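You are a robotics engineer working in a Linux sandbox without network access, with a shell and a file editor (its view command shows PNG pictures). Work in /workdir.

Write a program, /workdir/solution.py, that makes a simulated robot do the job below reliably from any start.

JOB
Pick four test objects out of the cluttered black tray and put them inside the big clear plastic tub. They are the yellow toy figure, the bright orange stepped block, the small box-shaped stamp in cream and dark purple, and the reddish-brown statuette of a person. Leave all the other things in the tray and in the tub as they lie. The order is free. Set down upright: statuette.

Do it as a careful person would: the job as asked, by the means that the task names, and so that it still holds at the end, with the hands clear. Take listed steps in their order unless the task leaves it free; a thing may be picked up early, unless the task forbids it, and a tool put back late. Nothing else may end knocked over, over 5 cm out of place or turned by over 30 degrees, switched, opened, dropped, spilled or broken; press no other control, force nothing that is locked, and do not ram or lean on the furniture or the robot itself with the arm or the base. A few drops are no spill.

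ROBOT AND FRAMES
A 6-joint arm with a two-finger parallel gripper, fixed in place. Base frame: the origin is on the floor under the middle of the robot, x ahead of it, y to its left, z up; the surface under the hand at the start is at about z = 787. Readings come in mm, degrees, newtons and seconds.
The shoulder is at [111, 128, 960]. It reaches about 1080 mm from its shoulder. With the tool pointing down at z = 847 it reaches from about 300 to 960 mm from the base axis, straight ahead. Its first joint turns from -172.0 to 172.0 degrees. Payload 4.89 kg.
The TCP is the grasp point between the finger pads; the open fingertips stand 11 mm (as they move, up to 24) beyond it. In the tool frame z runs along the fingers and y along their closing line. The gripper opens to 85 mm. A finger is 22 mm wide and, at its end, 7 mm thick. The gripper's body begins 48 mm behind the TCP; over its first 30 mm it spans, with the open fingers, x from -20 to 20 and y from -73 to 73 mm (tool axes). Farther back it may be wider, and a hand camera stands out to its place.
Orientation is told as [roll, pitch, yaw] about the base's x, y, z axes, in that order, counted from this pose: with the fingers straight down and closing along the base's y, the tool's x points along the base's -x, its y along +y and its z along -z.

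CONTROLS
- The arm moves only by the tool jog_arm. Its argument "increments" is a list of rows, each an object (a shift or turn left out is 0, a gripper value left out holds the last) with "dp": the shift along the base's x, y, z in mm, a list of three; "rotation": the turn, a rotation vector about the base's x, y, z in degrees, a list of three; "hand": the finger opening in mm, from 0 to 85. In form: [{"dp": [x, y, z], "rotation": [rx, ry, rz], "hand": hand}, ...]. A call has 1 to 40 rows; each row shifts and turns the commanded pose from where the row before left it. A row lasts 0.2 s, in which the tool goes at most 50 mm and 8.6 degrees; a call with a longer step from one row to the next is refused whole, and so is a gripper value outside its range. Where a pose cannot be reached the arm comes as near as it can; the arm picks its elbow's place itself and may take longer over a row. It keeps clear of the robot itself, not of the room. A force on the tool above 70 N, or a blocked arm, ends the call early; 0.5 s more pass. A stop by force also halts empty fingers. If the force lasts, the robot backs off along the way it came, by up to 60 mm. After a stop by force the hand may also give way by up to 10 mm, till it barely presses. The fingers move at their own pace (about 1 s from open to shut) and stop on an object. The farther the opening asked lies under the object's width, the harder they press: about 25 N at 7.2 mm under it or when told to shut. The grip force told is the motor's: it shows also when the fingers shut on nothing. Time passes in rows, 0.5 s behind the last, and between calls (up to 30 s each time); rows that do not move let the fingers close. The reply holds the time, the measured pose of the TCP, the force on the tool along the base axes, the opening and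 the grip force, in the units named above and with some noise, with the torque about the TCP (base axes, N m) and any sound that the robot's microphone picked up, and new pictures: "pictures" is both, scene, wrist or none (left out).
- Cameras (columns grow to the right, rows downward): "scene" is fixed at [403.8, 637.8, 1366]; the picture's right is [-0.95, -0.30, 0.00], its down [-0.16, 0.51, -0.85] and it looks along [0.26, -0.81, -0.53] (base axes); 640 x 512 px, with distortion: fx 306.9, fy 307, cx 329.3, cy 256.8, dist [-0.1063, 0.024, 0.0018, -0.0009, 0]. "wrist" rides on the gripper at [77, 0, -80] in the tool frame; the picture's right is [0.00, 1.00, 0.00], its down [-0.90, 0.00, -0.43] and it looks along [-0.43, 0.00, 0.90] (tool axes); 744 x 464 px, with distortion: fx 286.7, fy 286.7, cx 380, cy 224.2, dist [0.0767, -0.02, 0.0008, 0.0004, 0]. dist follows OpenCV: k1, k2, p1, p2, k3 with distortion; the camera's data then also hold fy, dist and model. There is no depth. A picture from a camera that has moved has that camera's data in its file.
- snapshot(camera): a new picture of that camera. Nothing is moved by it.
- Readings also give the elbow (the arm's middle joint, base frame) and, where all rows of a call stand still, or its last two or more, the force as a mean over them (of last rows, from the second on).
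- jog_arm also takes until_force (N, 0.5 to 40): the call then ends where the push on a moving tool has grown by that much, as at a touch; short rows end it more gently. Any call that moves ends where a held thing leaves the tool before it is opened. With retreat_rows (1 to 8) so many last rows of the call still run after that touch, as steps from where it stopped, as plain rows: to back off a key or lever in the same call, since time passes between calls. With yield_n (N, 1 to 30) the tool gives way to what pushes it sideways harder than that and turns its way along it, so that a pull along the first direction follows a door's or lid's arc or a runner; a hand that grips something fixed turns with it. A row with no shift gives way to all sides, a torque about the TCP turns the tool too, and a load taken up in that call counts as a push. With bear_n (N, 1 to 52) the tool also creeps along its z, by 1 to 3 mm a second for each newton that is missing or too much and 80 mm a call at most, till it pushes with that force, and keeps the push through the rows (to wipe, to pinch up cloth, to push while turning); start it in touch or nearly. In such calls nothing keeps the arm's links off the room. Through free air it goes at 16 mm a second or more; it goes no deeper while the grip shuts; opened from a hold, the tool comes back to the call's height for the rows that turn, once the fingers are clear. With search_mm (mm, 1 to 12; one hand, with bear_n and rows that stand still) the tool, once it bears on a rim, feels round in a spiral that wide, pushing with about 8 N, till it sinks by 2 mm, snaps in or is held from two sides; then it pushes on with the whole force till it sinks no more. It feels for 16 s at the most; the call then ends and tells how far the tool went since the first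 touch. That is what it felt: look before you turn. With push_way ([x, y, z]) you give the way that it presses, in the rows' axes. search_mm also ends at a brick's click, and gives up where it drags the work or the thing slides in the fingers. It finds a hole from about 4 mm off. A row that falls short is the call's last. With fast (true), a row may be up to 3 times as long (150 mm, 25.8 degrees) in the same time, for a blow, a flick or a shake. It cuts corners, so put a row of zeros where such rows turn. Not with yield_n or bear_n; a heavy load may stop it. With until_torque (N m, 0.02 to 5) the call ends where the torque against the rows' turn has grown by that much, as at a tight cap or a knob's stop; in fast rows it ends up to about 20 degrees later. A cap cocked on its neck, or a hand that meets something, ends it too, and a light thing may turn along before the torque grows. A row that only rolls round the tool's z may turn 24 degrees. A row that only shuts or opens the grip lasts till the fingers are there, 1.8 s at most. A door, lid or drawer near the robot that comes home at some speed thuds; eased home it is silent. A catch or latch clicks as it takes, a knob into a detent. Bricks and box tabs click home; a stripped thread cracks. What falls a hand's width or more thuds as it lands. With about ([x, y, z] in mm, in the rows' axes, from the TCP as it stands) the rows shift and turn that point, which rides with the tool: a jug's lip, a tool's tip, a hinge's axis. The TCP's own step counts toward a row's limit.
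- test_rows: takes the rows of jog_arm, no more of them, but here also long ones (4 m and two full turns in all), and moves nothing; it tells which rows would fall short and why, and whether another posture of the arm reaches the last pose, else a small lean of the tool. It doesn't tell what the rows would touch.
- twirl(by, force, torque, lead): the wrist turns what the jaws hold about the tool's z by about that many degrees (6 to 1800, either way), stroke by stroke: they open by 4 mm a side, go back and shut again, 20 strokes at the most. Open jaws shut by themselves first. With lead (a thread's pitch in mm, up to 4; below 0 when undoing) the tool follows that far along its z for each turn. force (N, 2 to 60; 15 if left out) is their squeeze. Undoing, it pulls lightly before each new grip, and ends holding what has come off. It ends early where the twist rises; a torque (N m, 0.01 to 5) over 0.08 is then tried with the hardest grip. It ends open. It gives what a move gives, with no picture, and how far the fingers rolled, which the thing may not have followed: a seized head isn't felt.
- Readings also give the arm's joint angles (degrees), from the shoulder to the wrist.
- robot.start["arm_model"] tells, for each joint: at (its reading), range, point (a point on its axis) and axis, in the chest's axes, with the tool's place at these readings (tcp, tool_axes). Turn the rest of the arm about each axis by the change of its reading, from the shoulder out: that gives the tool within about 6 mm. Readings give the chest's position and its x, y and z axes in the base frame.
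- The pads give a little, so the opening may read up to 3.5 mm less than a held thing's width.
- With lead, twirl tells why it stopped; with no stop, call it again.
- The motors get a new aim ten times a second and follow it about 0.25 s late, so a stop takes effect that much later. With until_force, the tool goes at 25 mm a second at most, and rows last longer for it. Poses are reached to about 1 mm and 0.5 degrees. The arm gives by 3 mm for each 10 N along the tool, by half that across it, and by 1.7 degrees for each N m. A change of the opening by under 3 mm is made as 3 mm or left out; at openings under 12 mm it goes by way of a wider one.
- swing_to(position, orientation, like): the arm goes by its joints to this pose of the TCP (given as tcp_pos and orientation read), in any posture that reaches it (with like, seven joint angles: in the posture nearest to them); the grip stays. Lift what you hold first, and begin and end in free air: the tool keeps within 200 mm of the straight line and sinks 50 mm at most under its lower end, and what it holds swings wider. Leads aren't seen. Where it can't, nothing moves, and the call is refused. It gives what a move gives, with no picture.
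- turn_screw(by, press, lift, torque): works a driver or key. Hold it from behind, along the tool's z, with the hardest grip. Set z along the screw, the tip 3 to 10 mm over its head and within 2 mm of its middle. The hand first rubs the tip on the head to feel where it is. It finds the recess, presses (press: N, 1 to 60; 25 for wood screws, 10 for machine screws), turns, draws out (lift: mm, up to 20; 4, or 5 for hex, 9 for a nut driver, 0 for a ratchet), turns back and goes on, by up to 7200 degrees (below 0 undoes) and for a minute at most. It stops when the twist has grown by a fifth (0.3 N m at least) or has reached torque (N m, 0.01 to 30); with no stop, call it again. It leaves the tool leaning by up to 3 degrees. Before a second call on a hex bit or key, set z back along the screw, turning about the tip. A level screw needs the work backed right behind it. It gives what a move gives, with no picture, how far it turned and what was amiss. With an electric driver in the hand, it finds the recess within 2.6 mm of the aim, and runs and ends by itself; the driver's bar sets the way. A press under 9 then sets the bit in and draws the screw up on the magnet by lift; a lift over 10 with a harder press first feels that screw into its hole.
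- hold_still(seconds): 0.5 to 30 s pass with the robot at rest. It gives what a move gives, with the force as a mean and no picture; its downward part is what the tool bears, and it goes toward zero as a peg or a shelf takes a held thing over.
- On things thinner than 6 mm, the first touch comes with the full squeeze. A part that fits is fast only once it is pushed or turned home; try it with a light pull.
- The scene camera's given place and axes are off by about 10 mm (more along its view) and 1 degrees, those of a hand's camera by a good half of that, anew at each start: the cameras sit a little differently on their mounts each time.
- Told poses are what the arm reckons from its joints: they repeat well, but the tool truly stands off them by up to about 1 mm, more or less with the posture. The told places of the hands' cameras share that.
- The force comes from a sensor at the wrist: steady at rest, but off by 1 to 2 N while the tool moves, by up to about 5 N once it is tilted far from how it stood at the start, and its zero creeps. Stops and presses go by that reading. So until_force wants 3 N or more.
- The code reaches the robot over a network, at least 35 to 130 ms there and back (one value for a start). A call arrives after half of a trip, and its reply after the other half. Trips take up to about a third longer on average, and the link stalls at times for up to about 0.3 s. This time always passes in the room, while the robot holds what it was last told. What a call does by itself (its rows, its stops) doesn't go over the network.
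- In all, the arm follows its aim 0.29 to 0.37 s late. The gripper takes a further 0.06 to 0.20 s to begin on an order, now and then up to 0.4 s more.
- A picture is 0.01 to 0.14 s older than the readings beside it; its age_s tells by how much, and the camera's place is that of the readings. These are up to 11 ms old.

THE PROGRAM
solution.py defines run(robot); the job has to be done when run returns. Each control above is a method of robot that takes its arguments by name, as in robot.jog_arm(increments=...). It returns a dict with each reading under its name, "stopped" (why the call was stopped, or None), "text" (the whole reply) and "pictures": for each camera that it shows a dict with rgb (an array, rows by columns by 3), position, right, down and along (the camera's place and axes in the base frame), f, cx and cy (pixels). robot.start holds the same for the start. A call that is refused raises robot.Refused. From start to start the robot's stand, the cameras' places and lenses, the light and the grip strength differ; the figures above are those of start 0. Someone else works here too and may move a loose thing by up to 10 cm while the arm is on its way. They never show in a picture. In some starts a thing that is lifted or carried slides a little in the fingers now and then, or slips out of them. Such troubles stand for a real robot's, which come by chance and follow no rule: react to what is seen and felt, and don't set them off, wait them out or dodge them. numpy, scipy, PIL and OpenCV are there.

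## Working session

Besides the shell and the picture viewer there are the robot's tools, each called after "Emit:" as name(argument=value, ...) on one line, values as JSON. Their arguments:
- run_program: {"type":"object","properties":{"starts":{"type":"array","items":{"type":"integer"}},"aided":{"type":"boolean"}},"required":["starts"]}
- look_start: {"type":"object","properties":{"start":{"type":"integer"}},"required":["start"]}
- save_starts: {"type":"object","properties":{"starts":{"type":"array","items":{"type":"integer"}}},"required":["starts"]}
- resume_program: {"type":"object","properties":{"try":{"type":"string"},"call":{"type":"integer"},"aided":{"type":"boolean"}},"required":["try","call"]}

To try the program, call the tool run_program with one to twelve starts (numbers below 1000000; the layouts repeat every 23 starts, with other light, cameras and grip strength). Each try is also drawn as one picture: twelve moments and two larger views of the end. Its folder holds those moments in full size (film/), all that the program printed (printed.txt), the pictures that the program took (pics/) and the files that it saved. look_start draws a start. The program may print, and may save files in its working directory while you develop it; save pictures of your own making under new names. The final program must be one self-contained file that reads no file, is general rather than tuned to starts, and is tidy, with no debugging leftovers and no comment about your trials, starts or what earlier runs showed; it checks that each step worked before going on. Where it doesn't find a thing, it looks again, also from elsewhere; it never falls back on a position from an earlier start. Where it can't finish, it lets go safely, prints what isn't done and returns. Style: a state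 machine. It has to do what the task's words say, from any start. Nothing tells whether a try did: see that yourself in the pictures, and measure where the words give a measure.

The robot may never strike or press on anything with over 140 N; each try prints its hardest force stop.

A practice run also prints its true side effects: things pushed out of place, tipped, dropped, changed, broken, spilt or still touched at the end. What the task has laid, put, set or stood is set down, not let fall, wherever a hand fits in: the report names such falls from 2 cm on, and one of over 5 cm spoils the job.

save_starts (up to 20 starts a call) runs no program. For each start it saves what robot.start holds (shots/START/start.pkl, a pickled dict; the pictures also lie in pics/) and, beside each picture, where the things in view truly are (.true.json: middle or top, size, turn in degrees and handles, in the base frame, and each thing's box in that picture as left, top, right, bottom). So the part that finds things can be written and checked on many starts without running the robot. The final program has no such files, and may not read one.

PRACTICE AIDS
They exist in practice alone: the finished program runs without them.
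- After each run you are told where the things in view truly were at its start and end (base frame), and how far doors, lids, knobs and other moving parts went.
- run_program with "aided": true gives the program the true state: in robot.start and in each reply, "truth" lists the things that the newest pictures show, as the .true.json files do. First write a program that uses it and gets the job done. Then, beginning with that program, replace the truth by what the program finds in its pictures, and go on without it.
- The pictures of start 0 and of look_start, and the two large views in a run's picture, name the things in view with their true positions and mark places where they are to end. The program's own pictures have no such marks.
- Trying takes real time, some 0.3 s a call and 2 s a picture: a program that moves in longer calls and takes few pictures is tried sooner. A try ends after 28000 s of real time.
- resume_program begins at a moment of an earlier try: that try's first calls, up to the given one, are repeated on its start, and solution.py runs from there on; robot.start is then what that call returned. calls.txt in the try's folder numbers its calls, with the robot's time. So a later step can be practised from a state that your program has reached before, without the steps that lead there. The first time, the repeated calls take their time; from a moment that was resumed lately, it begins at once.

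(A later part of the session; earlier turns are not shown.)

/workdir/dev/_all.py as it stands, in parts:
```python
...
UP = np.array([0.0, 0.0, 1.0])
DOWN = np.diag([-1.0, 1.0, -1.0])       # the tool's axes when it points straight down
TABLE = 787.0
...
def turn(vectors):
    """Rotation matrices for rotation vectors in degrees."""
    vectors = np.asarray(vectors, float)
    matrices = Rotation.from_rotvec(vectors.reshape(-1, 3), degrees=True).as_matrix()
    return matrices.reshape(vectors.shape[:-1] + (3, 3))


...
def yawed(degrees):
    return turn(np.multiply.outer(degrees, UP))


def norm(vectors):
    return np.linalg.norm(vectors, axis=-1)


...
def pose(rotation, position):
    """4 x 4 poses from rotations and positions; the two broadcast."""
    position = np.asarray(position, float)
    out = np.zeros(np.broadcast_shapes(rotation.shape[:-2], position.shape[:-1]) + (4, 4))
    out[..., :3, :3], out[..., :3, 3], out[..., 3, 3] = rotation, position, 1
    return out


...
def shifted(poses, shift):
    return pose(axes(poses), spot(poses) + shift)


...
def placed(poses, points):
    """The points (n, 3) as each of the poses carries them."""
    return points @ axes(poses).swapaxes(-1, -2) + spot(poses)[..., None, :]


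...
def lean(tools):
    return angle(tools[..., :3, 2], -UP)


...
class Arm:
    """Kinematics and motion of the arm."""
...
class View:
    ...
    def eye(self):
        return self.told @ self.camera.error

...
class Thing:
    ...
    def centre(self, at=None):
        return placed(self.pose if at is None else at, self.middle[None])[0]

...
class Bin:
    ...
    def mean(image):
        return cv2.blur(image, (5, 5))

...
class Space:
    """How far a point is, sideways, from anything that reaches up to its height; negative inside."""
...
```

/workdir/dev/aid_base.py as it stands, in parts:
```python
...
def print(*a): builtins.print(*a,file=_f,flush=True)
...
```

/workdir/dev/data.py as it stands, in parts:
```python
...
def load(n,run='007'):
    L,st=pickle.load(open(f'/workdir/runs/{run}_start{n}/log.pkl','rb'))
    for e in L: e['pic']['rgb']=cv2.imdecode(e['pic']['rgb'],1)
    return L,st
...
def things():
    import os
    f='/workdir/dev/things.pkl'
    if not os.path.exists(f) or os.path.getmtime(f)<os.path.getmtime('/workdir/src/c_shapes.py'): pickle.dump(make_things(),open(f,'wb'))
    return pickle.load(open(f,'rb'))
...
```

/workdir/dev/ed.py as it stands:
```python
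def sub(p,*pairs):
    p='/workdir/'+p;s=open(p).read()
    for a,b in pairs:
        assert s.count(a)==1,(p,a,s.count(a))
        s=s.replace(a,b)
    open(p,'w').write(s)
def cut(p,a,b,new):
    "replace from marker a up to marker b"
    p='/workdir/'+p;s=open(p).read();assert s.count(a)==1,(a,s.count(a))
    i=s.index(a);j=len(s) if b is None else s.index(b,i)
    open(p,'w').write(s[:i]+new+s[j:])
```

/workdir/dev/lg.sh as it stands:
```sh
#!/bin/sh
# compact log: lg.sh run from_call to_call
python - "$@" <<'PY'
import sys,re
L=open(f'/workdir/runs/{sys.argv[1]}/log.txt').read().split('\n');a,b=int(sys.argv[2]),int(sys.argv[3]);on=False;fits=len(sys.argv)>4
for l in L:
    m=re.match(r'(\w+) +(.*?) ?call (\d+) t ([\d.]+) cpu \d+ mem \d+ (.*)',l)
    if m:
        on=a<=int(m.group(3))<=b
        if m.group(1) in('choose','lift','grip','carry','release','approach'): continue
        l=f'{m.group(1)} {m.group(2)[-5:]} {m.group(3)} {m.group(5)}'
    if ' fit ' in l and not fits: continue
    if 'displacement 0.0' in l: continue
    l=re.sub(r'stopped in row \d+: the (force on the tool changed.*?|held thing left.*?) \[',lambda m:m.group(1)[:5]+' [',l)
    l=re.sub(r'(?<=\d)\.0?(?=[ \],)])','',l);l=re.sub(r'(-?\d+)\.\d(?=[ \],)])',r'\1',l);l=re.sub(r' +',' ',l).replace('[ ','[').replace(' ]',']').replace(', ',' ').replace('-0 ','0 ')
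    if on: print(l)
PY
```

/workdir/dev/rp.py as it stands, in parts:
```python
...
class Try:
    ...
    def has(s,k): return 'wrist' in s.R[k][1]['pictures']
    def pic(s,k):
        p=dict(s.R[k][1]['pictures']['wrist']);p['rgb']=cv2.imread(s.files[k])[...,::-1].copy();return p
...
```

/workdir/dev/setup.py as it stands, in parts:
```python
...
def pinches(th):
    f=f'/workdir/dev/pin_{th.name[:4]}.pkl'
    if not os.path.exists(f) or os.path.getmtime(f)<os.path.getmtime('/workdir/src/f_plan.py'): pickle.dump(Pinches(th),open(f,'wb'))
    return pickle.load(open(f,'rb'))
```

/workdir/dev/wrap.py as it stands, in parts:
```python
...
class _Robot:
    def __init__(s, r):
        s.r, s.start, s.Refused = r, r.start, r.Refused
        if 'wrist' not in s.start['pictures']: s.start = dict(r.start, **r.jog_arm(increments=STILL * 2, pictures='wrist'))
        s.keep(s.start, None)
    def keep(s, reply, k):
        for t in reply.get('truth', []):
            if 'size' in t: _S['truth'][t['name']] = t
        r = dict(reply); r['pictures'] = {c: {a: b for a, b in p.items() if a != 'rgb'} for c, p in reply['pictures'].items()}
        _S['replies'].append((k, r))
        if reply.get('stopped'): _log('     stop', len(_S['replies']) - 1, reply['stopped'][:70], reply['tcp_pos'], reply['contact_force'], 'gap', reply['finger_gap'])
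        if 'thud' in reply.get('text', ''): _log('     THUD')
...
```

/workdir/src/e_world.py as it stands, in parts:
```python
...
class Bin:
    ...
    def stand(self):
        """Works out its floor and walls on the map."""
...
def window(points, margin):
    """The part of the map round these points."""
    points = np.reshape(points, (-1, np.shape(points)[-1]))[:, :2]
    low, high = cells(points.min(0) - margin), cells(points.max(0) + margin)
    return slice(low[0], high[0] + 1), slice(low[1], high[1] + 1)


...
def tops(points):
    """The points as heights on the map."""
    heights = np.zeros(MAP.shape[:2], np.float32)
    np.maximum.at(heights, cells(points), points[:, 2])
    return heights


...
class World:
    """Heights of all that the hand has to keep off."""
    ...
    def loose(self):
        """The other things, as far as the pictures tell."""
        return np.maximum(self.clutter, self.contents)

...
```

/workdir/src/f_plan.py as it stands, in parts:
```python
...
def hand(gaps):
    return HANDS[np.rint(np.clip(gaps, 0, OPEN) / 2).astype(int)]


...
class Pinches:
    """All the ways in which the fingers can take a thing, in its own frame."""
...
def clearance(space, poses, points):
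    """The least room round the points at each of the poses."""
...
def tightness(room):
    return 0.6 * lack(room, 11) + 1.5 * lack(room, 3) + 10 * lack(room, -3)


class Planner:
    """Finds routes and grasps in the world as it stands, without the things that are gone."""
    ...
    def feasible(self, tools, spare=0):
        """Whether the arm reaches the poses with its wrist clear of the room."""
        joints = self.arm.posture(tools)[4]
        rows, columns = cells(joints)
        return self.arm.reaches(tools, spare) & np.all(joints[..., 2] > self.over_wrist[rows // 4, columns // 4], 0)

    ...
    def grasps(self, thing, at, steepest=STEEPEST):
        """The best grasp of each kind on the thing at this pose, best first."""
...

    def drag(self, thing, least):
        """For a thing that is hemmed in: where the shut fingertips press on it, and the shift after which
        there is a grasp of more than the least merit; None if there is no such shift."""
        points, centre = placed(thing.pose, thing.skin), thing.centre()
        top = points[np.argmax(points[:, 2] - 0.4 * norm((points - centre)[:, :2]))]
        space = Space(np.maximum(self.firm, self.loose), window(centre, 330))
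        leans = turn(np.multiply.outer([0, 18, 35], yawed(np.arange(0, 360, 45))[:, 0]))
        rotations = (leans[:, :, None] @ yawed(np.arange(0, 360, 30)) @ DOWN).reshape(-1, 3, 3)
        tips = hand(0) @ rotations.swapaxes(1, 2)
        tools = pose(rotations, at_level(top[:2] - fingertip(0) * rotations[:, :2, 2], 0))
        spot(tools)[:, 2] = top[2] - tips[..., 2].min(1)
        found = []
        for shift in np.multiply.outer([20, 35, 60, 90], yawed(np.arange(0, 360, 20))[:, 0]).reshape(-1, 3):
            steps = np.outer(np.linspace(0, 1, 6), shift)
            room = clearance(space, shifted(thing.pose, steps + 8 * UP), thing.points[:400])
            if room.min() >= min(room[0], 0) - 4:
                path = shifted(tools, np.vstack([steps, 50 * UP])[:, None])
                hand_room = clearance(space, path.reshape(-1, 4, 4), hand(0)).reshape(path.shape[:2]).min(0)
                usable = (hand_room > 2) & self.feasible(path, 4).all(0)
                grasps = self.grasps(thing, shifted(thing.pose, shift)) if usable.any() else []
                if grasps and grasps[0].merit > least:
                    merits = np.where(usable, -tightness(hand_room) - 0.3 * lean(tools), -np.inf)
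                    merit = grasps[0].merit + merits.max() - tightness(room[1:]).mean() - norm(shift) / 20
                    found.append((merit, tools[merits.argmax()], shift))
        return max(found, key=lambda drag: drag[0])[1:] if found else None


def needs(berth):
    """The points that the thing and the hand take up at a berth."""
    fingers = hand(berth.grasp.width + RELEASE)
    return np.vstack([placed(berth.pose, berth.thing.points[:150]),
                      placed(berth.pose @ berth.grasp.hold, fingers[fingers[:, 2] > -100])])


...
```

View /workdir/runs/026_start70/film.png

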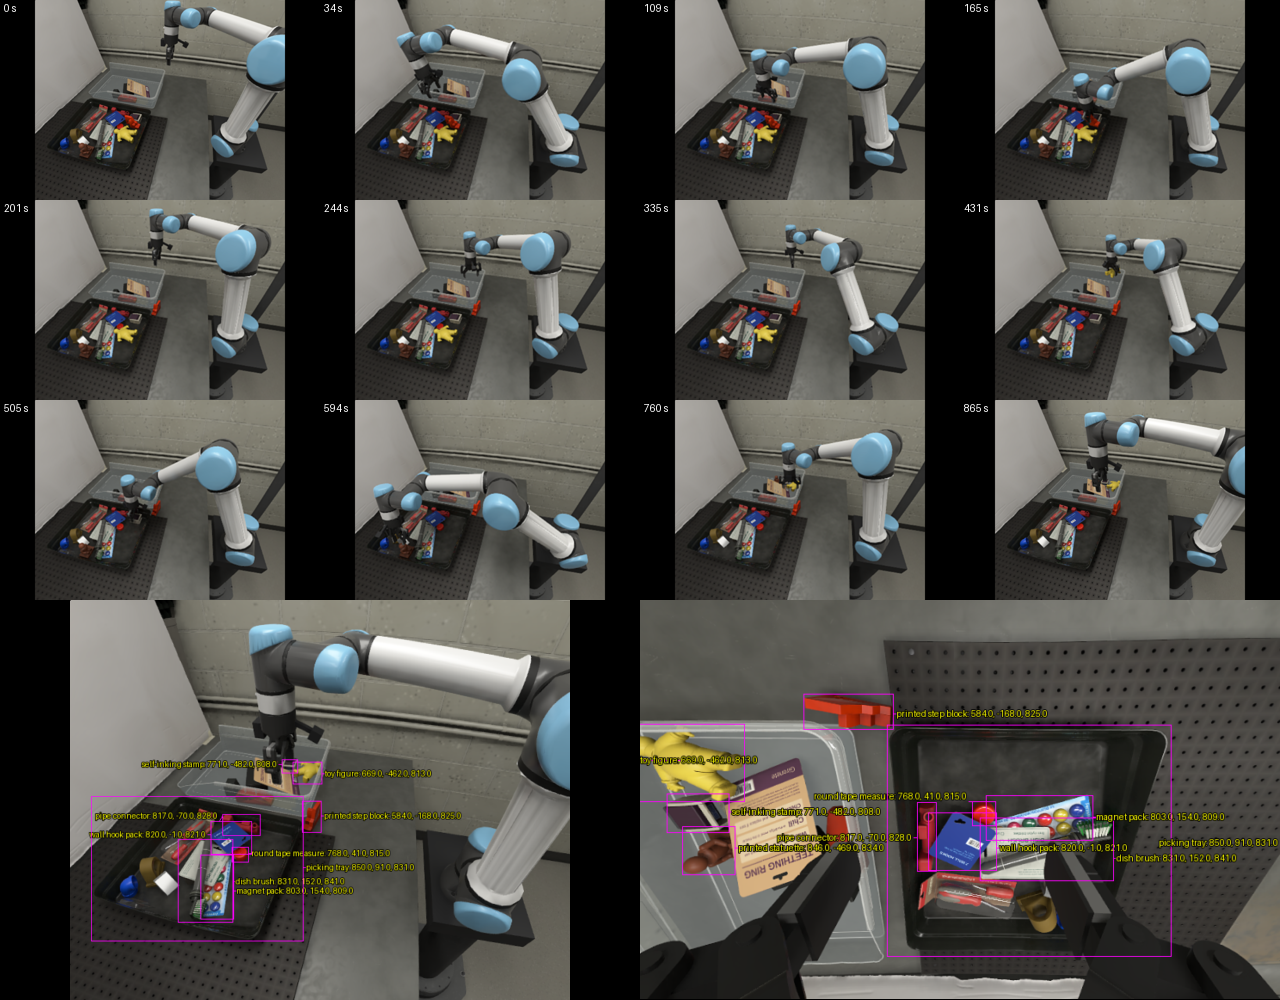

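```bash
cd /workdir/dev && sed -n 1,149p ../src/e_world.py | grep -n "def \|^class\|^[A-Z]* =" ; ls ../runs/026_start70/w*.pkl; cat > tg1.py <<'E'
from rp import *
import types
T=Try('026_start70'); w=T.world(49)
st=dict(T.R[0][1]); arm=Arm(types.SimpleNamespace(start=st))
world=World(); 
for b,p in zip((world.tub,world.tray),w['bins']): b.pose=p; b.stand()
for t,p in zip(world.things,w['poses']): t.pose=p
world.clutter=np.float32(w['loose'])
th=world.things[0]; th.pinches=Pinches(th)
P=Planner(arm,world,[th])
print(len(P.grasps(th,th.pose)))
part=window(th.centre(),200)
H=np.maximum(P.firm,P.loose)[part]-TABLE
img=cv2.applyColorMap(np.uint8(H.clip(0,150)*1.7),cv2.COLORMAP_JET)
img[(tops(placed(th.pose,th.skin))>0)[part]]=255
img[(P.loose[part]>0)]//=2
cv2.imwrite('/tmp/m1.png',cv2.resize(img[::-1,::-1],None,fx=4,fy=4,interpolation=0))
for d in (20,35,60,90):
    g=P.grasps(th,shifted(th.pose,[-d,0,0])); print(d,len(g),g and g[0].merit)
print(P.drag(th,-np.inf))
E
python tg1.py
```

```text
5:def bright_lines(view):
11:def dark_edges(view):
17:def steep(view):
24:def along(corners, z, weight, inset=0):
33:CELL = 2.0
34:MAP = np.float32(lattice(np.arange(100, 1300, CELL), np.arange(-840, 760, CELL)))
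37:class Bin:
41:    def __init__(self, foot, rim, floor, top, lip, curve, marks, layer):
46:    def score(self, views, poses):
54:    def search(self, views):
74:    def settle(self, views, seeds):
78:    def track(self, views):
85:    def inside(self, points):
89:    def stand(self):
98:def make_bins():
112:def clear_of(view, things):
117:def relief(views, things, flat):
119:    def mean(image):
131:        def together(i, j):
../runs/026_start70/w112.pkl
../runs/026_start70/w138.pkl
../runs/026_start70/w149.pkl
../runs/026_start70/w160.pkl
../runs/026_start70/w17.pkl
../runs/026_start70/w49.pkl
../runs/026_start70/w60.pkl
../runs/026_start70/w64.pkl
../runs/026_start70/w88.pkl
0
20 2 -17.942548443086544
35 2 -17.00664646602961
60 24 22.89680059480895
90 25 34.3417666355683
None
```

View /tmp/m1.png

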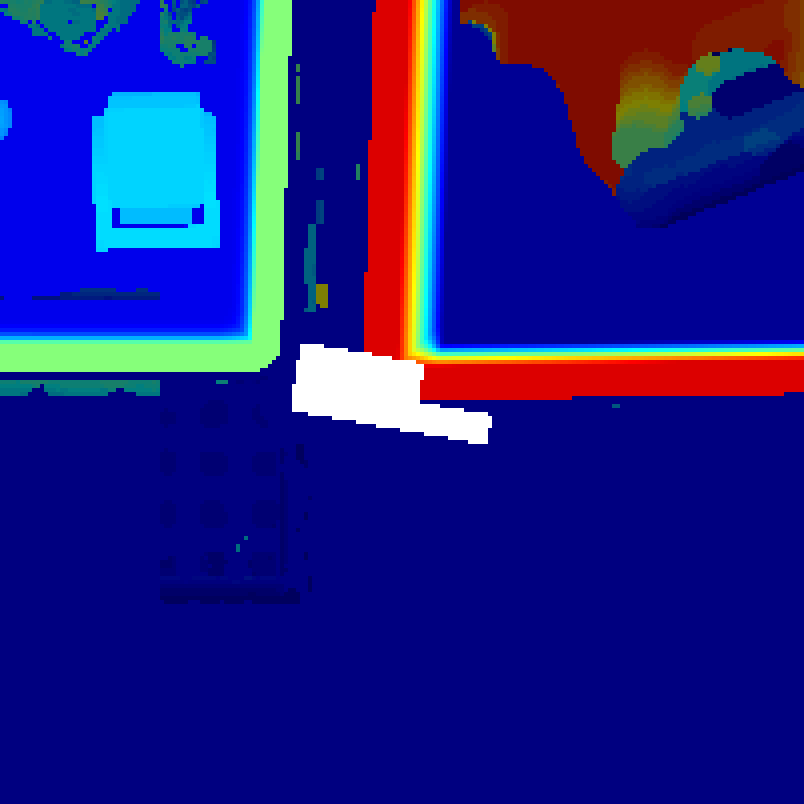

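```bash
cd /workdir && python - <<'E'
import sys; sys.path.insert(0,'dev')
from ed import *
cut('src/f_plan.py','    def drag(self, thing, least):','def needs(berth):','''    def presses(self, thing, space):
        """The best poses at which the shut fingertips press on the thing from above, and their merits."""
        points, centre = placed(thing.pose, thing.skin), thing.centre()
        aims = centre + np.multiply.outer([0, 40], yawed(np.arange(0, 360, 45))[:, 0]).reshape(-1, 1, 3)
        crests = points[np.unique(np.argmax(points[:, 2] - 0.4 * norm((points - aims)[..., :2]), 1))]
        leans = turn(np.multiply.outer([18, 35, 50], yawed(np.arange(0, 360, 45))[:, 0]).reshape(-1, 3))
        rotations = (np.r_[leans, [np.eye(3)]][:, None] @ yawed(np.arange(0, 360, 30)) @ DOWN).reshape(-1, 3, 3)
        tips = hand(0) @ rotations.swapaxes(1, 2)
        lowest = tips[..., 2:] < tips[..., 2:].min(1, keepdims=True) + 1
        tools = pose(rotations, crests[:, None] - (tips * lowest).sum(1) / lowest.sum(1)).reshape(-1, 4, 4)
        merits = -0.3 * (lean(tools) + np.repeat(norm((crests - centre)[:, :2]), len(rotations)))
        room = np.min([clearance(space, shifted(tools, rise * UP), hand(0)) for rise in (0, 25, 50)], 0)
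        used = np.flatnonzero((room > 2) & self.feasible(tools, 4) & self.feasible(shifted(tools, 50 * UP), 4))
        used = used[np.argsort(tightness(room[used]) - merits[used])[:250]]
        return tools[used], merits[used]

    def drag(self, thing, least):
        """For a thing that is hemmed in: where the shut fingertips press on it, and the shift after which
        there is a grasp of more than the least merit; None if there is no such shift."""
        space = Space(np.maximum(self.firm, self.loose), window(thing.centre(), 330))
        tools, handiness = self.presses(thing, space)
        found = []
        for shift in np.multiply.outer([20, 35, 60, 90], yawed(np.arange(0, 360, 20))[:, 0]).reshape(-1, 3):
            steps = np.outer(np.linspace(0, 1, 6), shift)
            room = clearance(space, shifted(thing.pose, steps + 8 * UP), thing.points[:400])
            if len(tools) and room.min() >= min(room[0], 0) - 4:
                path = shifted(tools, steps[:, None])
                hand_room = clearance(space, path.reshape(-1, 4, 4), hand(0)).reshape(path.shape[:2]).min(0)
                usable = (hand_room > 2) & self.feasible(path, 4).all(0)
                grasps = self.grasps(thing, shifted(thing.pose, shift)) if usable.any() else []
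                if grasps and grasps[0].merit > least:
                    merits = np.where(usable, handiness - tightness(hand_room), -np.inf)
                    merit = grasps[0].merit + merits.max() - tightness(room[1:]).mean() - norm(shift) / 20
                    found.append((merit, tools[merits.argmax()], shift))
        return max(found, key=lambda drag: drag[0])[1:] if found else None


''')
E
grep -l "drag -> \|^put_off" runs/0{16,17,18,19,20,26}_*/log.txt; grep -H "^drag\|^put_off" runs/0{16,18,19,20,26}_*/log.txt | cut -c1-70 | awk '!s[$1 $2 $3]++'
```

```text
runs/016_start35/log.txt
runs/017_start41/log.txt
runs/017_start42/log.txt
runs/018_start45/log.txt
runs/019_start56/log.txt
runs/020_start57/log.txt
runs/026_start64/log.txt
runs/026_start70/log.txt
runs/016_start35/log.txt:drag      ped block call 68 t 337.7 cpu 133 m
runs/016_start35/log.txt:put_off   ped block call 68 t 337.7 cpu 133 m
runs/018_start45/log.txt:put_off   ped block call 40 t 186.6 cpu 68 me
runs/019_start56/log.txt:drag      ple stamp call 90 t 349.5 cpu 83 me
runs/020_start57/log.txt:drag      statuette call 151 t 606.8 cpu 161 
runs/026_start64/log.txt:drag      statuette call 265 t 1128.1 cpu 414
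runs/026_start70/log.txt:drag      ped block call 49 t 266.8 cpu 144 m
runs/026_start70/log.txt:put_off   ped block call 49 t 266.8 cpu 147 m
```

```bash
cd /workdir && grep -n "^[a-z_]* *statuette" runs/026_start64/log.txt | sed -n '1p;$p' | cut -c1-60; dev/lg.sh 026_start64 150 300 | cut -c1-190 | grep -v "^ located.*\(stamp\|igure\|block\)" | head -90
```

```text
126:inspect   statuette call 96 t 462.8 cpu 219 mem 536 [ 76
405:review    statuette call 356 t 1578.1 cpu 550 mem 536 [ 
aim uette 156 [409 -197 864 66 13 -79] gap 55.0
 grasp 6 [409 -197 864 66 13 -79] hold [-4 0 2 0 146 -0] w 54 o 74 berth -10 [942 -415 836 13 -31 23] room [32] [11]
 held [408 -193 860 68 82 -56] true ([409 -195 862] -169 97)
 stop 157 held [499 -307 938] [-1 -1 0] gap 17.2
aim uette 159 [500 -308 979 54 3 -57] gap 0.0
 grasp 6 [409 -197 864 66 13 -79] hold [-4 0 2 0 146 -0] w 54 o 74 berth -10 [942 -415 836 13 -31 23] room [32] [11]
 held [500 -304 995 63 58 -37] true ([544 -381 808] -103 112)
recover uette 160 [500 -307 999 54 3 -57] gap 0.0
inspect uette 161 [500 -307 1039 54 3 -57] gap 0.0
 located True statuette [541 -380 814 -141 16 99] true ([544 -381 808] -103 112)
inspect uette 165 [542 -346 967 1 0 100] gap 85.0
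 located True statuette [537 -380 811 -126 18 110] true ([544 -381 808] -103 112)
plan uette 169 [545 -458 967 0 0 50] gap 85.0
 grasp 6 [538 -380 811 -15 -50 -197] hold [0 0 -1 0 135 0] w 54 o 74 berth -1 [492 -392 829 45 0 90] room [59] [25]
aim uette 176 [538 -380 989 -15 -50 -197] gap 53.8
 grasp 6 [538 -380 989 -15 -50 -197] hold [-2 0 3 1 128 3] w 54 o 74 berth -1 [492 -394 834 51 2 89] room [59] [21]
 held [542 -381 987 -134 17 106] true ([544 -382 986] -103 108)
aim uette 179 [494 -397 981 51 2 89] gap 53.8
 grasp 6 [494 -397 981 51 2 89] hold [-5 0 2 2 125 3] w 54 o 74 berth -44 [493 -397 833 53 12 98] room [57] [-5]
 held [494 -392 978 -2 2 90] true ([493 -392 977] 179 4)
set_down uette 179 [494 -397 981 51 2 89] gap 53.8
 stop 182 force [492 -397 835] [-1 0 1] gap 53.8
 plays [11 5 20 31]
 left 0.77 taken 0.31 ([491 -393 831] -172 0)
inspect uette 186 [501 -433 861 53 12 98] gap 64.7
 located True statuette [491 -393 830 0 0 -81] true ([491 -393 831] -172 0)
plan uette 191 [505 -463 966 0 0 80] gap 85.0
 grasp 32 [488 -401 851 -2 15 8] hold [6 -4 20 119 -119 15] w 30 o 50 berth 24 [657 -349 854 -6 14 24] room [1] [11]
aim uette 197 [488 -401 997 -2 15 8] gap 30.8
 grasp 32 [488 -401 997 -2 15 8] hold [6 -5 19 119 -117 18] w 30 o 50 berth 24 [656 -349 853 -8 15 25] room [1] [11]
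 held [492 -394 977 2 0 -82] true ([491 -394 977] -172 2)
aim uette 198 [656 -348 1020 -8 15 24] gap 30.8
 grasp 32 [656 -348 1020 -8 15 24] hold [6 -5 19 119 -117 18] w 30 o 50 berth 24 [656 -349 853 -8 15 25] room [1] [11]
 held [658 -340 999 0 0 -66] true ([657 -340 1000] -156 2)
set_down uette 198 [656 -348 1020 -8 15 24] gap 30.8
 stop 200 force [656 -349 945] [0 0 0] gap 30.8
aim uette 204 [656 -348 1002 -8 14 25] gap 30.8
 grasp 32 [656 -348 1002 -8 14 25] hold [6 -5 19 119 -117 18] w 30 o 50 berth 15 [661 -329 853 -7 15 20] room [-3] [12]
 held [658 -340 982 0 0 -66] true ([657 -340 982] -155 2)
set_down uette 204 [656 -348 1002 -8 14 25] gap 30.8
 stop 206 force [660 -329 872] [1 0 0] gap 30.8
aim uette 210 [661 -329 938 -7 14 20] gap 30.8
 grasp 32 [661 -329 938 -7 14 20] hold [6 -5 19 119 -117 18] w 30 o 50 berth 13 [654 -312 853 -11 13 35] room [-3] [9]
 held [664 -321 918 0 0 -71] true ([662 -322 919] -160 1)
set_down uette 210 [661 -329 938 -7 14 20] gap 30.8
 stop 213 force [654 -312 981] [0 1 0] gap 30.8
aim uette 217 [654 -312 1019 -11 13 35] gap 30.8
 grasp 32 [654 -312 1019 -11 13 35] hold [6 -5 19 119 -117 18] w 30 o 50 berth 8 [645 -294 853 -5 16 13] room [-4] [5]
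 held [654 -304 999 0 0 -55] true ([653 -305 1000] -145 3)
aim uette 218 [646 -294 1019 -5 16 13] gap 30.8
 grasp 32 [646 -294 1019 -5 16 13] hold [6 -5 19 119 -117 18] w 30 o 50 berth 8 [645 -294 853 -5 16 13] room [-4] [5]
 held [649 -286 999 0 0 -78] true ([648 -286 999] -167 3)
set_down uette 218 [646 -294 1019 -5 16 13] gap 30.8
 stop 220 force [644 -293 981] [0 1 3] gap 30.8
aim uette 224 [645 -294 1019 -5 16 12] gap 30.8
 grasp 32 [645 -294 1019 -5 16 12] hold [6 -5 19 119 -117 18] w 30 o 50 berth 23 [874 -421 853 -17 -2 92] room [11] [18]
 held [649 -286 999 0 0 -78] true ([647 -286 999] -167 3)
aim uette 225 [874 -421 945 -17 -1 92] gap 30.4
 grasp 32 [874 -421 945 -17 -1 92] hold [5 -5 20 121 -119 16] w 30 o 50 berth 23 [874 -421 854 -14 -1 91] room [11] [22]
 held [868 -416 924 -2 0 1] true ([867 -418 925] -86 4)
set_down uette 225 [874 -421 945 -17 -1 92] gap 30.4
 stop 227 force [873 -421 889] [0 0 1] gap 30.4
aim uette 231 [873 -421 947 -14 -2 91] gap 30.4
 grasp 32 [873 -421 947 -14 -2 91] hold [5 -5 20 121 -119 16] w 30 o 50 berth 21 [868 -440 854 -14 -2 92] room [5] [38]
 held [867 -415 925 0 0 0] true ([867 -417 926] -87 2)
set_down uette 231 [873 -421 947 -14 -2 91] gap 30.4
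 stop 233 force [868 -440 890] [0 0 1] gap 30.4
aim uette 237 [869 -440 922 -14 -1 92] gap 30.4
 grasp 32 [869 -440 922 -14 -1 92] hold [5 -5 20 121 -119 16] w 30 o 50 berth 11 [868 -459 854 -14 -4 101] room [-1] [17]
 held [862 -434 901 0 0 1] true ([862 -435 902] -86 2)
set_down uette 237 [869 -440 922 -14 -1 92] gap 30.4
 stop 240 force [868 -459 893] [0 0 1] gap 30.0
aim uette 244 [869 -459 947 -14 -4 102] gap 30.0
let_go uette 244 [869 -459 947 -14 -4 102] gap 30.0
 stop 245 force [868 -459 896] [0 0 1] gap 30.0
 plays [11 5 20 32]
 left 0.52 taken 0.12 ([866 -464 861] -68 15)
inspect uette 248 [866 -449 940 -14 -4 102] gap 41.0
 located True statuette [944 -438 814 -7 97 6] true ([943 -438 815] -81 97)
inspect uette 252 [836 -546 983 -11 -16 -200] gap 85.0
 located True statuette [944 -439 814 -7 97 6] true ([943 -438 815] -81 97)
plan uette 257 [911 -455 966 -11 -22 -190] gap 85.0
drag uette 265 [792 -183 1004 1 5 -10] gap 85.0
 stop 269 force [904 -442 872] [0 -1 -0] gap 0.0
 drag -> inspect 16s
inspect uette 271 [894 -425 898 0 -35 120] gap 0.0
 located True statuette [942 -421 814 -7 97 6] true ([941 -421 815] -81 97)
plan uette 275 [854 -485 974 -8 -12 110] gap 85.0
 grasp 1 [925 -424 816 3 -22 -171] hold [0 0 -17 90 0 155] w 69 o 79 berth -5 [480 -426 813 8 21 -20] room [59] [13]
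inspect uette 282 [908 -428 858 3 -22 -171] gap 79.6
```

```bash
cd /workdir/dev && cat > tg2.py <<'E'
from rp import *
T=Try('026_start64')
ks=[k for k in range(186,250) if T.has(k)]
print(ks)
for k in (200,206,213,220,227,233,240,245): r=T.R[k][1]; print(k,r['stopped'],r['contact_force'],r['moment'],len(T.R[k][0]['increments']), [l for l in r['text'].split('\n') if 'sound' in l or 'mean' in l])
ks=[198,204,210,217,224,225,231,244,249]
ks=[min((k2 for k2 in range(len(T.R)) if T.has(k2)),key=lambda k2:abs(k2-k)) for k in ks]
ims=[cv2.putText(cv2.resize(T.pic(k)['rgb'][...,::-1].copy(),None,fx=.8,fy=.8),str(k),(5,20),0,.7,(0,0,255),2) for k in ks]
cv2.imwrite('/tmp/m1.png',np.vstack([np.hstack(ims[i:i+3]) for i in (0,3,6)]))
for k in (7,96,198,231,355):
    k=min((k2 for k2 in range(len(T.R)) if T.has(k2)),key=lambda k2:abs(k2-k))
    print(k,[(t['name'][:14],[int(c) for c in t['centre']],t.get('tilt')) for t in T.R[k][1]['truth'] if 'centre' in t and t['centre'][1]<-140])
E
python tg2.py
```

```text
[188, 189, 190, 191, 193, 194, 197, 198, 202, 204, 208, 210, 215, 217, 218, 222, 224, 225, 229, 231, 235, 237, 242, 244, 247, 249]
200 stopped in row 14: the force on the tool changed by as much as was asked; the commanded pose now lies on the row's line, as far along as the tool got [0.2, 0.9, 0.0] [-0.05, -0.07, 0.04] 27 []
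206 stopped in row 27: the force on the tool changed by as much as was asked; the commanded pose now lies on the row's line, as far along as the tool got [1.3, 0.8, 0.3] [-0.05, -0.28, 0.04] 27 []
213 stopped in row 10: the force on the tool changed by as much as was asked; the commanded pose now lies on the row's line, as far along as the tool got [-0.8, 1.1, 0.0] [-0.09, -0.1, 0.1] 31 []
220 stopped in row 10: the force on the tool changed by as much as was asked; the commanded pose now lies on the row's line, as far along as the tool got [-0.3, 1.3, 3.0] [-0.01, 0.03, 0.06] 30 []
227 stopped in row 14: the force on the tool changed by as much as was asked; the commanded pose now lies on the row's line, as far along as the tool got [-0.2, 0.5, 1.1] [-0.08, 0.0, 0.07] 16 []
233 stopped in row 14: the force on the tool changed by as much as was asked; the commanded pose now lies on the row's line, as far along as the tool got [-0.4, 0.1, 1.7] [-0.01, 0.02, 0.06] 16 []
240 stopped in row 14: the force on the tool changed by as much as was asked; the commanded pose now lies on the row's line, as far along as the tool got [-0.2, 0.3, 1.2] [0.04, 0.06, 0.04] 16 []
245 stopped in row 13: the force on the tool changed by as much as was asked; the commanded pose now lies on the row's line, as far along as the tool got [-0.1, 0.7, 1.4] [-0.04, 0.03, 0.03] 33 []
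7 [('teether pack', [782, -285, 835], 33), ('printed ramp', [838, -182, 815], 0), ('project box li', [872, -291, 838], 0), ('storage tub', [880, -326, 854], 0), ('project box', [871, -289, 814], 0), ('pin bracket', [952, -216, 816], 0)]
96 [('toy figure', [676, -430, 811], 0), ('printed step b', [658, -195, 828], 0), ('self-inking st', [797, -436, 808], 92), ('stamp grip', [797, -450, 808], None), ('storage tub', [880, -326, 854], 0), ('teether pack', [782, -285, 835], 33), ('project box li', [872, -291, 838], 0), ('project box', [871, -289, 814], 0), ('printed ramp', [838, -182, 815], 0), ('pin bracket', [952, -216, 816], 0)]
198 [('toy figure', [689, -431, 811], 0), ('printed step b', [669, -196, 828], 0), ('self-inking st', [810, -436, 808], 92), ('printed statue', [657, -340, 1000], 2), ('teether pack', [791, -286, 833], 32), ('storage tub', [892, -325, 854], 0), ('stamp grip', [810, -451, 808], None), ('project box li', [884, -291, 838], 0), ('project box', [883, -289, 814], 0), ('printed ramp', [849, -182, 815], 0), ('pin bracket', [964, -215, 816], 0)]
231 [('toy figure', [687, -431, 811], 0), ('printed step b', [668, -196, 828], 0), ('self-inking st', [809, -437, 808], 92), ('printed statue', [867, -417, 926], 2), ('storage tub', [891, -325, 854], 0), ('stamp grip', [809, -451, 808], None), ('project box li', [884, -291, 838], 0), ('project box', [883, -289, 814], 0), ('teether pack', [790, -286, 833], 32), ('pin bracket', [963, -215, 816], 0), ('printed ramp', [848, -182, 815], 0)]
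355 [('toy figure', [687, -431, 811], 0), ('printed step b', [668, -196, 828], 0), ('self-inking st', [809, -437, 808], 92), ('printed statue', [894, -416, 834], 0), ('stamp grip', [808, -452, 808], None), ('storage tub', [891, -325, 854], 0), ('project box li', [884, -291, 838], 0), ('teether pack', [790, -286, 833], 32), ('project box', [883, -289, 814], 0), ('printed ramp', [848, -182, 815], 0), ('pin bracket', [963, -215, 816], 0)]
```

View /tmp/m1.png

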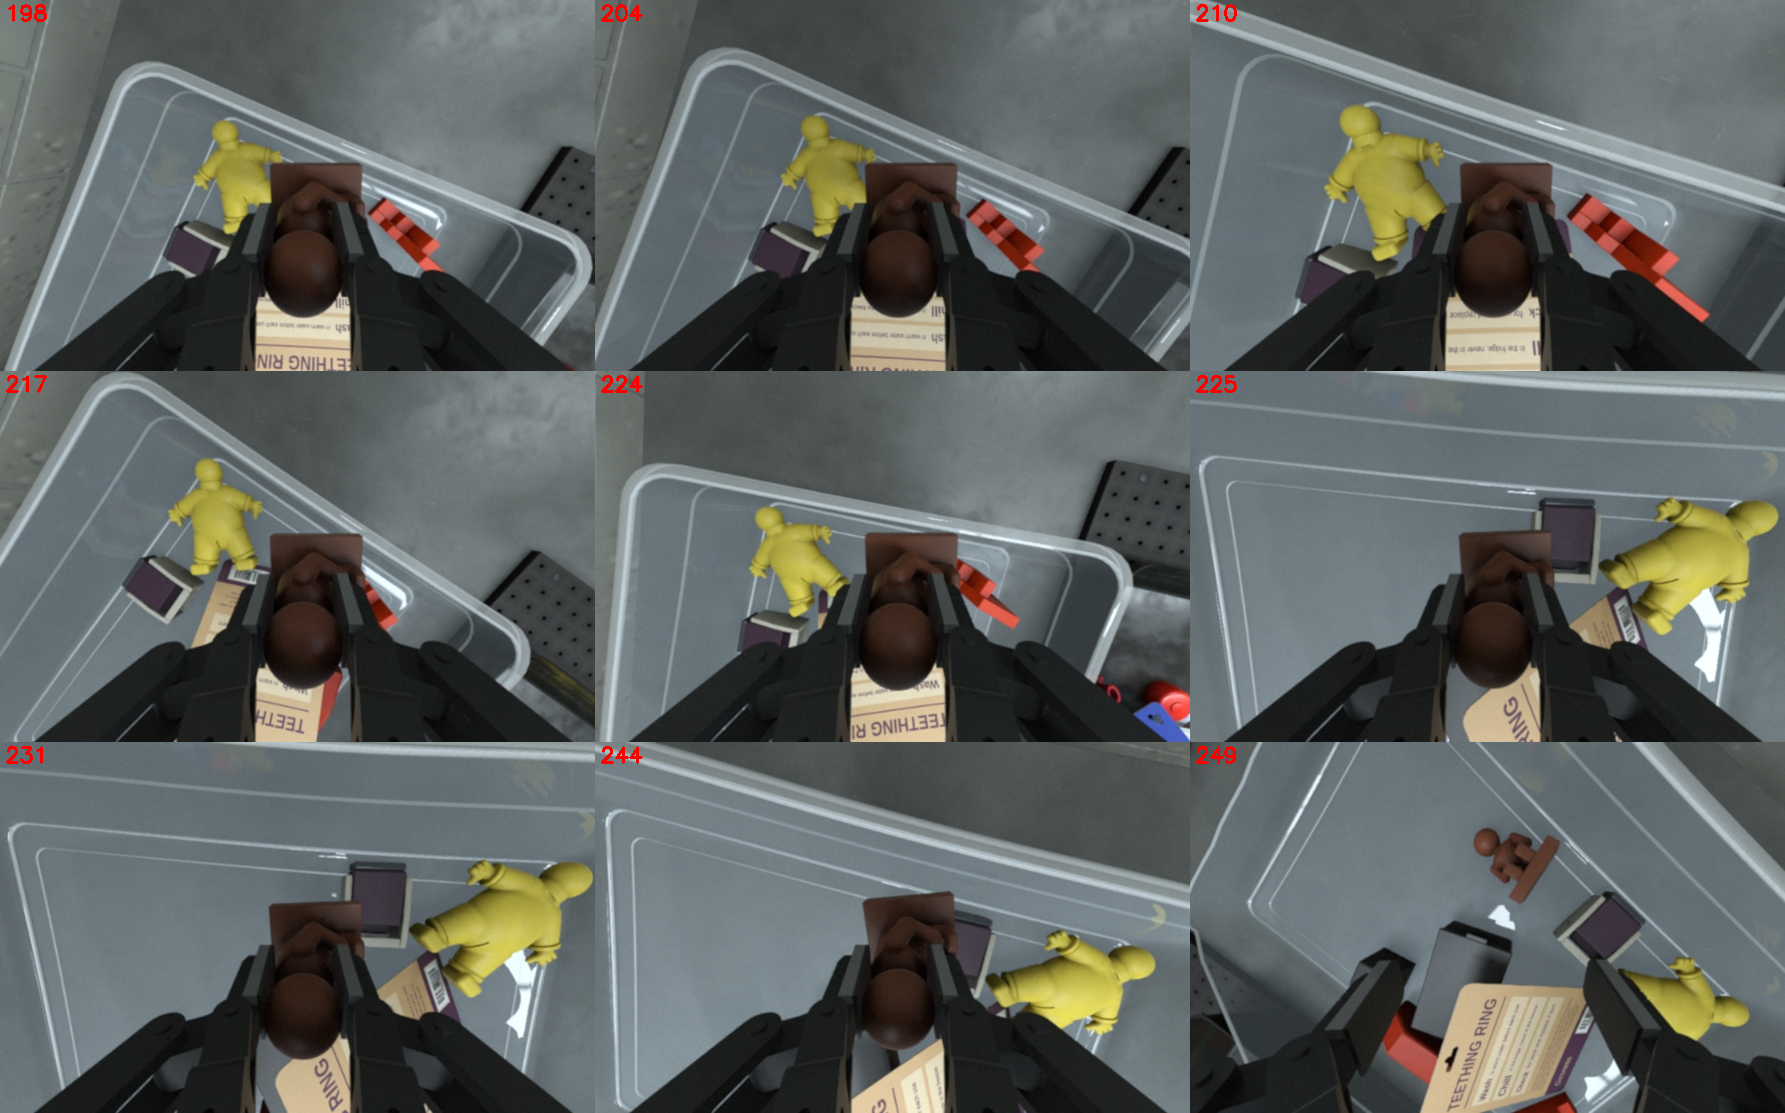

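```bash
cd /workdir/dev && cat > tg3.py <<'E'
import pickle,glob,numpy as np,re
for f in sorted(glob.glob('/workdir/runs/*/replies.pkl')):
    R=pickle.load(open(f,'rb')); last={}; out=[]
    try: L=[(int(m.group(3)),m.group(1)+' '+m.group(2)[-5:]) for m in (re.match(r'(\w+) +(.*?) ?call (\d+) t ',l) for l in open(f.replace('replies.pkl','log.txt'))) if m]
    except Exception: continue
    for k,(_,r) in enumerate(R):
        for t in r.get('truth',[]):
            if t['name'] in('storage tub','picking tray') and 'centre' in t:
                c=np.array(t['centre'][:2]); n=t['name']
                if n in last and np.linalg.norm(c-last[n][1])>3:
                    st=[s for j,s in L if j<k][-1]
                    out.append(f"{n[-4:]} {last[n][0]}-{k} {(c-last[n][1]).round().tolist()} yaw {t['yaw']} [{st}]")
                last[n]=(k,c)
    if out: print(f.split('/')[-2],out)
print(len(glob.glob('/workdir/runs/*/replies.pkl')))
E
python tg3.py; sed -n 1,110p ../src/e_world.py
```

```text
010_start4 [' tub 191-192 [21.0, 0.0] yaw -89.0 [lift igure]', ' tub 233-234 [-8.0, -1.0] yaw -90.0 [set_down stamp]']
011_start4 [' tub 130-131 [-7.0, -3.0] yaw -91.0 [set_down uette]']
016_start40 [' tub 203-204 [-8.0, -2.0] yaw -91.0 [release uette]']
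018_start48 [' tub 306-307 [14.0, -4.0] yaw -89.0 [lift uette]']
026_start64 [' tub 175-176 [12.0, 1.0] yaw -90.0 [lift uette]']
026_start68 [' tub 121-122 [-35.0, 36.0] yaw -90.0 [inspect uette]']
60


# ---------------------------------------------------------------- the tub, the tray and what is in the way

def bright_lines(view):
    grey = np.log(blur(np.float32(view.rgb).min(2), 0.8) + 10)
    ridge = cv2.morphologyEx(grey, cv2.MORPH_TOPHAT, cv2.getStructuringElement(cv2.MORPH_ELLIPSE, (9, 9)))
    return blur(np.float32(band(ridge, 0.12, 9, 0.15) * (blur(view.layer(hsv)[1], 3) < 0.25)), 1)


def dark_edges(view):
    grey = np.log(blur(np.float32(view.rgb).max(2), 1) + 6)
    edge = band(np.hypot(cv2.Sobel(grey, -1, 1, 0), cv2.Sobel(grey, -1, 0, 1)), 0.4, 99, 0.5)
    return edge * band(cv2.erode(grey, np.ones((7, 7))), -9, np.percentile(grey, 45), 0.2)


def steep(view):
    """The uncovered pixels that look well down."""
    grid = lattice(*[np.arange(4, size, 8) for size in view.camera.shape])
    slant = angle(view.camera.rays(grid[..., ::-1]) @ axes(view.eye).T, -UP).reshape(grid.shape[:2])
    return view.layer(uncovered) * cv2.resize(np.float32(band(slant, -99, 48, 10)), view.camera.shape[::-1])


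def along(corners, z, weight, inset=0):
    """Marks every 4 mm along a line of corners, inset to its right: x, y, z and weight."""
    marks = []
    for a, b in zip(np.array(corners[:-1], float), np.array(corners[1:], float)):
        way = unit(b - a)
        marks += [(*(a + t * way + inset * way[::-1] * (1, -1)), z, weight) for t in np.arange(20, norm(b - a) - 20, 4)]
    return marks


CELL = 2.0
MAP = np.float32(lattice(np.arange(100, 1300, CELL), np.arange(-840, 760, CELL)))


class Bin:
    """The tub or the tray: the outlines and heights of its floor and rim, the width of its lip, the power by
    which its walls curve up, and the marks by which it is found."""

    def __init__(self, foot, rim, floor, top, lip, curve, marks, layer):
        self.foot, self.rim, self.floor, self.top, self.lip, self.curve = foot, rim, floor, top, lip, curve
        self.marks, self.layer = np.array(marks), layer
        self.pose = self.depth = self.heights = None

    def score(self, views, poses):
        points, total, seen = placed(poses, self.marks[:, :3]), 0, 0
        for view in views:
            free = view.sample(view.layer(steep), points)
            total = total + (view.sample(view.layer(self.layer), points) * free) @ self.marks[:, 3]
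            seen = seen + free.sum(1)
        return total / (seen + 0.2 * len(self.marks) * len(views))

    def search(self, views):
        """Finds it anywhere on the table; tells whether it did."""
        coarse, size, levels, guesses = MAP[::3, ::3], 3 * CELL, {}, []
        for z in set(self.marks[:, 2]):
            points = at_level(MAP, TABLE + z)
            free = [view.sample(view.layer(steep), points) for view in views]
            total = sum(view.sample(view.layer(self.layer), points) * f for view, f in zip(views, free))
            levels[z] = np.pad(blur(total / (sum(free) + 1), 2)[::3, ::3], 64)
        for yaw in np.arange(0, 360, 2):
            cells, fits = np.rint(self.marks[:, :3] @ yawed(yaw).T / size).astype(int) + 64, 0
            for z, level in levels.items():
                pattern, own = np.zeros((129, 129), np.float32), self.marks[:, 2] == z
                np.add.at(pattern, (cells[own, 0], cells[own, 1]), self.marks[own, 3])
                fits = fits + cv2.matchTemplate(level, pattern, cv2.TM_CCORR)
            place = coarse[np.unravel_index(fits.argmax(), fits.shape)]
            guesses.append((fits.max(), pose(yawed(yaw), [*place, TABLE])))
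        seeds = distinct(np.array([at for _, at in sorted(guesses, key=lambda guess: -guess[0])]), 5, 3)
        self.pose, strength = self.settle(views, seeds)
        return strength > 0.12

    def settle(self, views, seeds):
        poses, scores = climb(lambda poses: self.score(views, poses), seeds, [[0.7], [4], [4]] * LEVEL, 14)
        return poses[0], scores[0]

    def track(self, views):
        """Finds it anew near where it was."""
        seeds = shifted(self.pose, at_level(lattice(*[np.arange(-105, 106, 5)] * 2).reshape(-1, 2), 0))
        seeds = seeds[np.argsort(-self.score(views, seeds))[:2]]
        self.pose, _ = self.settle(views, np.vstack([self.pose[None], seeds]))
        self.stand()

    def inside(self, points):
        """How far inside the floor's outline the points lie."""
        return -polygon_distance(placed(self.pose, np.pad(self.foot, ((0, 0), (0, 1))))[:, :2], points[..., :2])

    def stand(self):
        """Works out its floor and walls on the map."""
        self.depth = self.inside(MAP)
        beyond = polygon_distance(placed(self.pose, np.pad(self.rim, ((0, 0), (0, 1))))[:, :2], MAP)
        slope = np.clip(self.depth / np.minimum(self.depth + np.minimum(beyond, 0), -1e-3), 0, 1) * (self.depth < 0)
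        rise = slope ** self.curve * (self.top - self.floor)
        self.heights = np.where(beyond < self.lip, TABLE + self.floor + rise, 0)


def make_bins():
    foot = [(270, -192), (-277, -160), (-280, 181), (268, 165)]
    shoulder = [(260, -214), (-289, -182), (-296, 203), (60, 193.5)]
    rim = [(260, -222), (-291, -189), (-300, 212), (60, 201)]
    tub = Bin(foot, [(280, -215), (-285, -182), (-292, 204), (280, 186)], 3, 137, 17, 1,
              along(foot + foot[:1], 4, 1) + along(shoulder, 89, 1) + along(rim, 134, 1), bright_lines)
    edge = [(250, -216), (0, -208.5), (-251.5, -198), (-249, 207), (0, 214), (252, 214), (250, -216)]
    tray = Bin([(222, -186), (-222, -168), (-220, 176), (222, 188)],
               [(238, -204), (-240, -187), (-238, 196), (240, 203)], 16, 76, 14, 5,
               along(edge, 75, 1.5) + along(edge, 75, -0.75, 8) + along(edge, 75, -0.75, -8)
               + along([(-222, -180), (-219, 170)], 18, 1), dark_edges)
    return tub, tray
```

```bash
cd /workdir && dev/lg.sh 026_start68 106 135 | cut -c1-190; cd dev; cat > tg4.py <<'E'
from rp import *
T=Try('026_start68')
for k in range(116,126):
    kw,r=T.R[k]; print(k,r['clock'],r['tcp_pos'],r['orientation'],r['contact_force'],r['finger_gap'],r['stopped'],len(kw['increments']),[l for l in r['text'].split('\n') if 'sound' in l or 'thud' in l],[(t['name'][:12],[int(c) for c in t['centre']]) for t in r.get('truth',[]) if t['name'] in('storage tub','printed statuette','toy figure','teether pack')])
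E
python tg4.py
```

```text
plan uette 109 [874 262 970 0 0 -150] gap 85.3
 grasp 32 [890 301 869 15 0 -90] hold [6 6 22 -119 -119 -15] w 30 o 50 berth 23 [665 -190 856 3 -15 -167] room [7] [9]
aim uette 115 [889 301 974 15 0 -90] gap 29.9
 grasp 32 [889 301 974 15 0 -90] hold [5 7 22 -120 -119 -15] w 30 o 50 berth 22 [665 -193 856 2 -14 -167] room [5] [9]
 held [883 293 951 1 0 0] true ([883 294 951] -90 2)
 stop 117 PRACTICE DROP [641 -145 1023] [0 0 3] gap 0.0
 stop 118 held [641 -145 1042] [0 0 0] gap 0.0
aim uette 119 [642 -145 1042 3 -12 -162] gap 0.0
 grasp 32 [889 301 974 15 0 -90] hold [5 7 22 -120 -119 -15] w 30 o 50 berth 22 [665 -193 856 2 -14 -167] room [5] [9]
 held [632 -142 1039 -1 0 -71] true ([622 -141 964] 172 18)
recover uette 120 [641 -145 1062 3 -12 -162] gap 0.0
inspect uette 121 [641 -146 1102 3 -12 -162] gap 0.0
 located True statuette [623 -167 815 -5 140 -108] true ([622 -168 816] -86 105)
 located True ped block [623 -248 827 0 0 -42] true ([623 -249 828] -134 0)
plan uette 125 [684 -194 966 0 0 100] gap 85.3
 grasp -37 [644 -143 873 11 31 -171] hold [-22 -49 -36 29 110 110] w 14 o 34 berth -49 [409 -396 838 15 -58 -174] room [59] [59]
116 546.1 [641.3, -145.4, 1022.8] [0.8, 12.8, -161.9] [-0.6, 0.3, 0.8] 43.9 None 40 [] [('toy figure', [675, -429, 811]), ('printed stat', [624, -132, 964]), ('teether pack', [782, -285, 835]), ('storage tub', [880, -326, 854])]
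117 548.2 [641.7, -145.5, 1023.9] [1.0, 12.9, -161.8] [0.8, 0.7, 3.8] 0.0 PRACTICE DROP 40 [] [('toy figure', [675, -429, 811]), ('printed stat', [621, -141, 965]), ('teether pack', [782, -285, 835]), ('storage tub', [880, -326, 854])]
118 549.2 [641.4, -145.4, 1042.1] [0.9, 12.9, -161.9] [-0.5, 0.2, 0.6] 0.0 stopped in row 2: the held thing left the tool; the commanded pose is now the measured one 2 [] [('toy figure', [675, -429, 811]), ('printed stat', [622, -141, 964]), ('teether pack', [782, -285, 835]), ('storage tub', [880, -326, 854])]
119 550.1 [641.5, -145.4, 1042.1] [0.9, 12.8, -161.9] [-0.3, 0.3, 0.2] 0.0 None 1 [] [('toy figure', [675, -429, 811]), ('printed stat', [622, -141, 964]), ('teether pack', [782, -285, 835]), ('storage tub', [880, -326, 854])]
120 551.0 [641.3, -145.3, 1062.2] [0.9, 12.8, -161.9] [-0.5, -0.1, 0.1] 0.0 None 1 [] [('toy figure', [675, -429, 811]), ('printed stat', [622, -141, 964]), ('teether pack', [782, -285, 835]), ('storage tub', [880, -326, 854])]
121 552.1 [641.3, -145.5, 1102.2] [0.9, 12.8, -161.9] [-0.8, 0.5, 0.5] 0.0 None 2 [] [('toy figure', [675, -429, 811]), ('printed stat', [622, -141, 964]), ('teether pack', [782, -285, 835]), ('storage tub', [880, -326, 854])]
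122 554.0 [611.6, -138.3, 969.7] [0.1, 0.1, -159.8] [-0.5, 0.0, 1.3] 85.3 None 5 [] [('toy figure', [638, -394, 811]), ('printed stat', [622, -168, 816]), ('teether pack', [753, -249, 817]), ('storage tub', [845, -290, 854])]
123 557.9 [578.9, -94.7, 966.6] [0.1, -0.2, -80.0] [-0.7, 0.1, 0.0] 85.3 None 15 [] [('toy figure', [638, -394, 811]), ('printed stat', [622, -168, 816]), ('teether pack', [753, -249, 817]), ('storage tub', [845, -290, 854])]
124 562.0 [583.4, -197.0, 967.0] [0.0, 0.1, 10.0] [-0.4, 0.8, -0.1] 85.3 None 16 [] [('toy figure', [638, -394, 811]), ('printed stat', [622, -168, 816]), ('teether pack', [753, -249, 817]), ('storage tub', [845, -290, 854])]
125 566.1 [683.6, -194.1, 966.5] [-0.2, -0.1, 99.8] [-0.2, 0.1, 0.4] 85.3 None 16 [] [('toy figure', [638, -394, 811]), ('printed stat', [622, -168, 816]), ('teether pack', [753, -249, 817]), ('storage tub', [845, -290, 854])]
```

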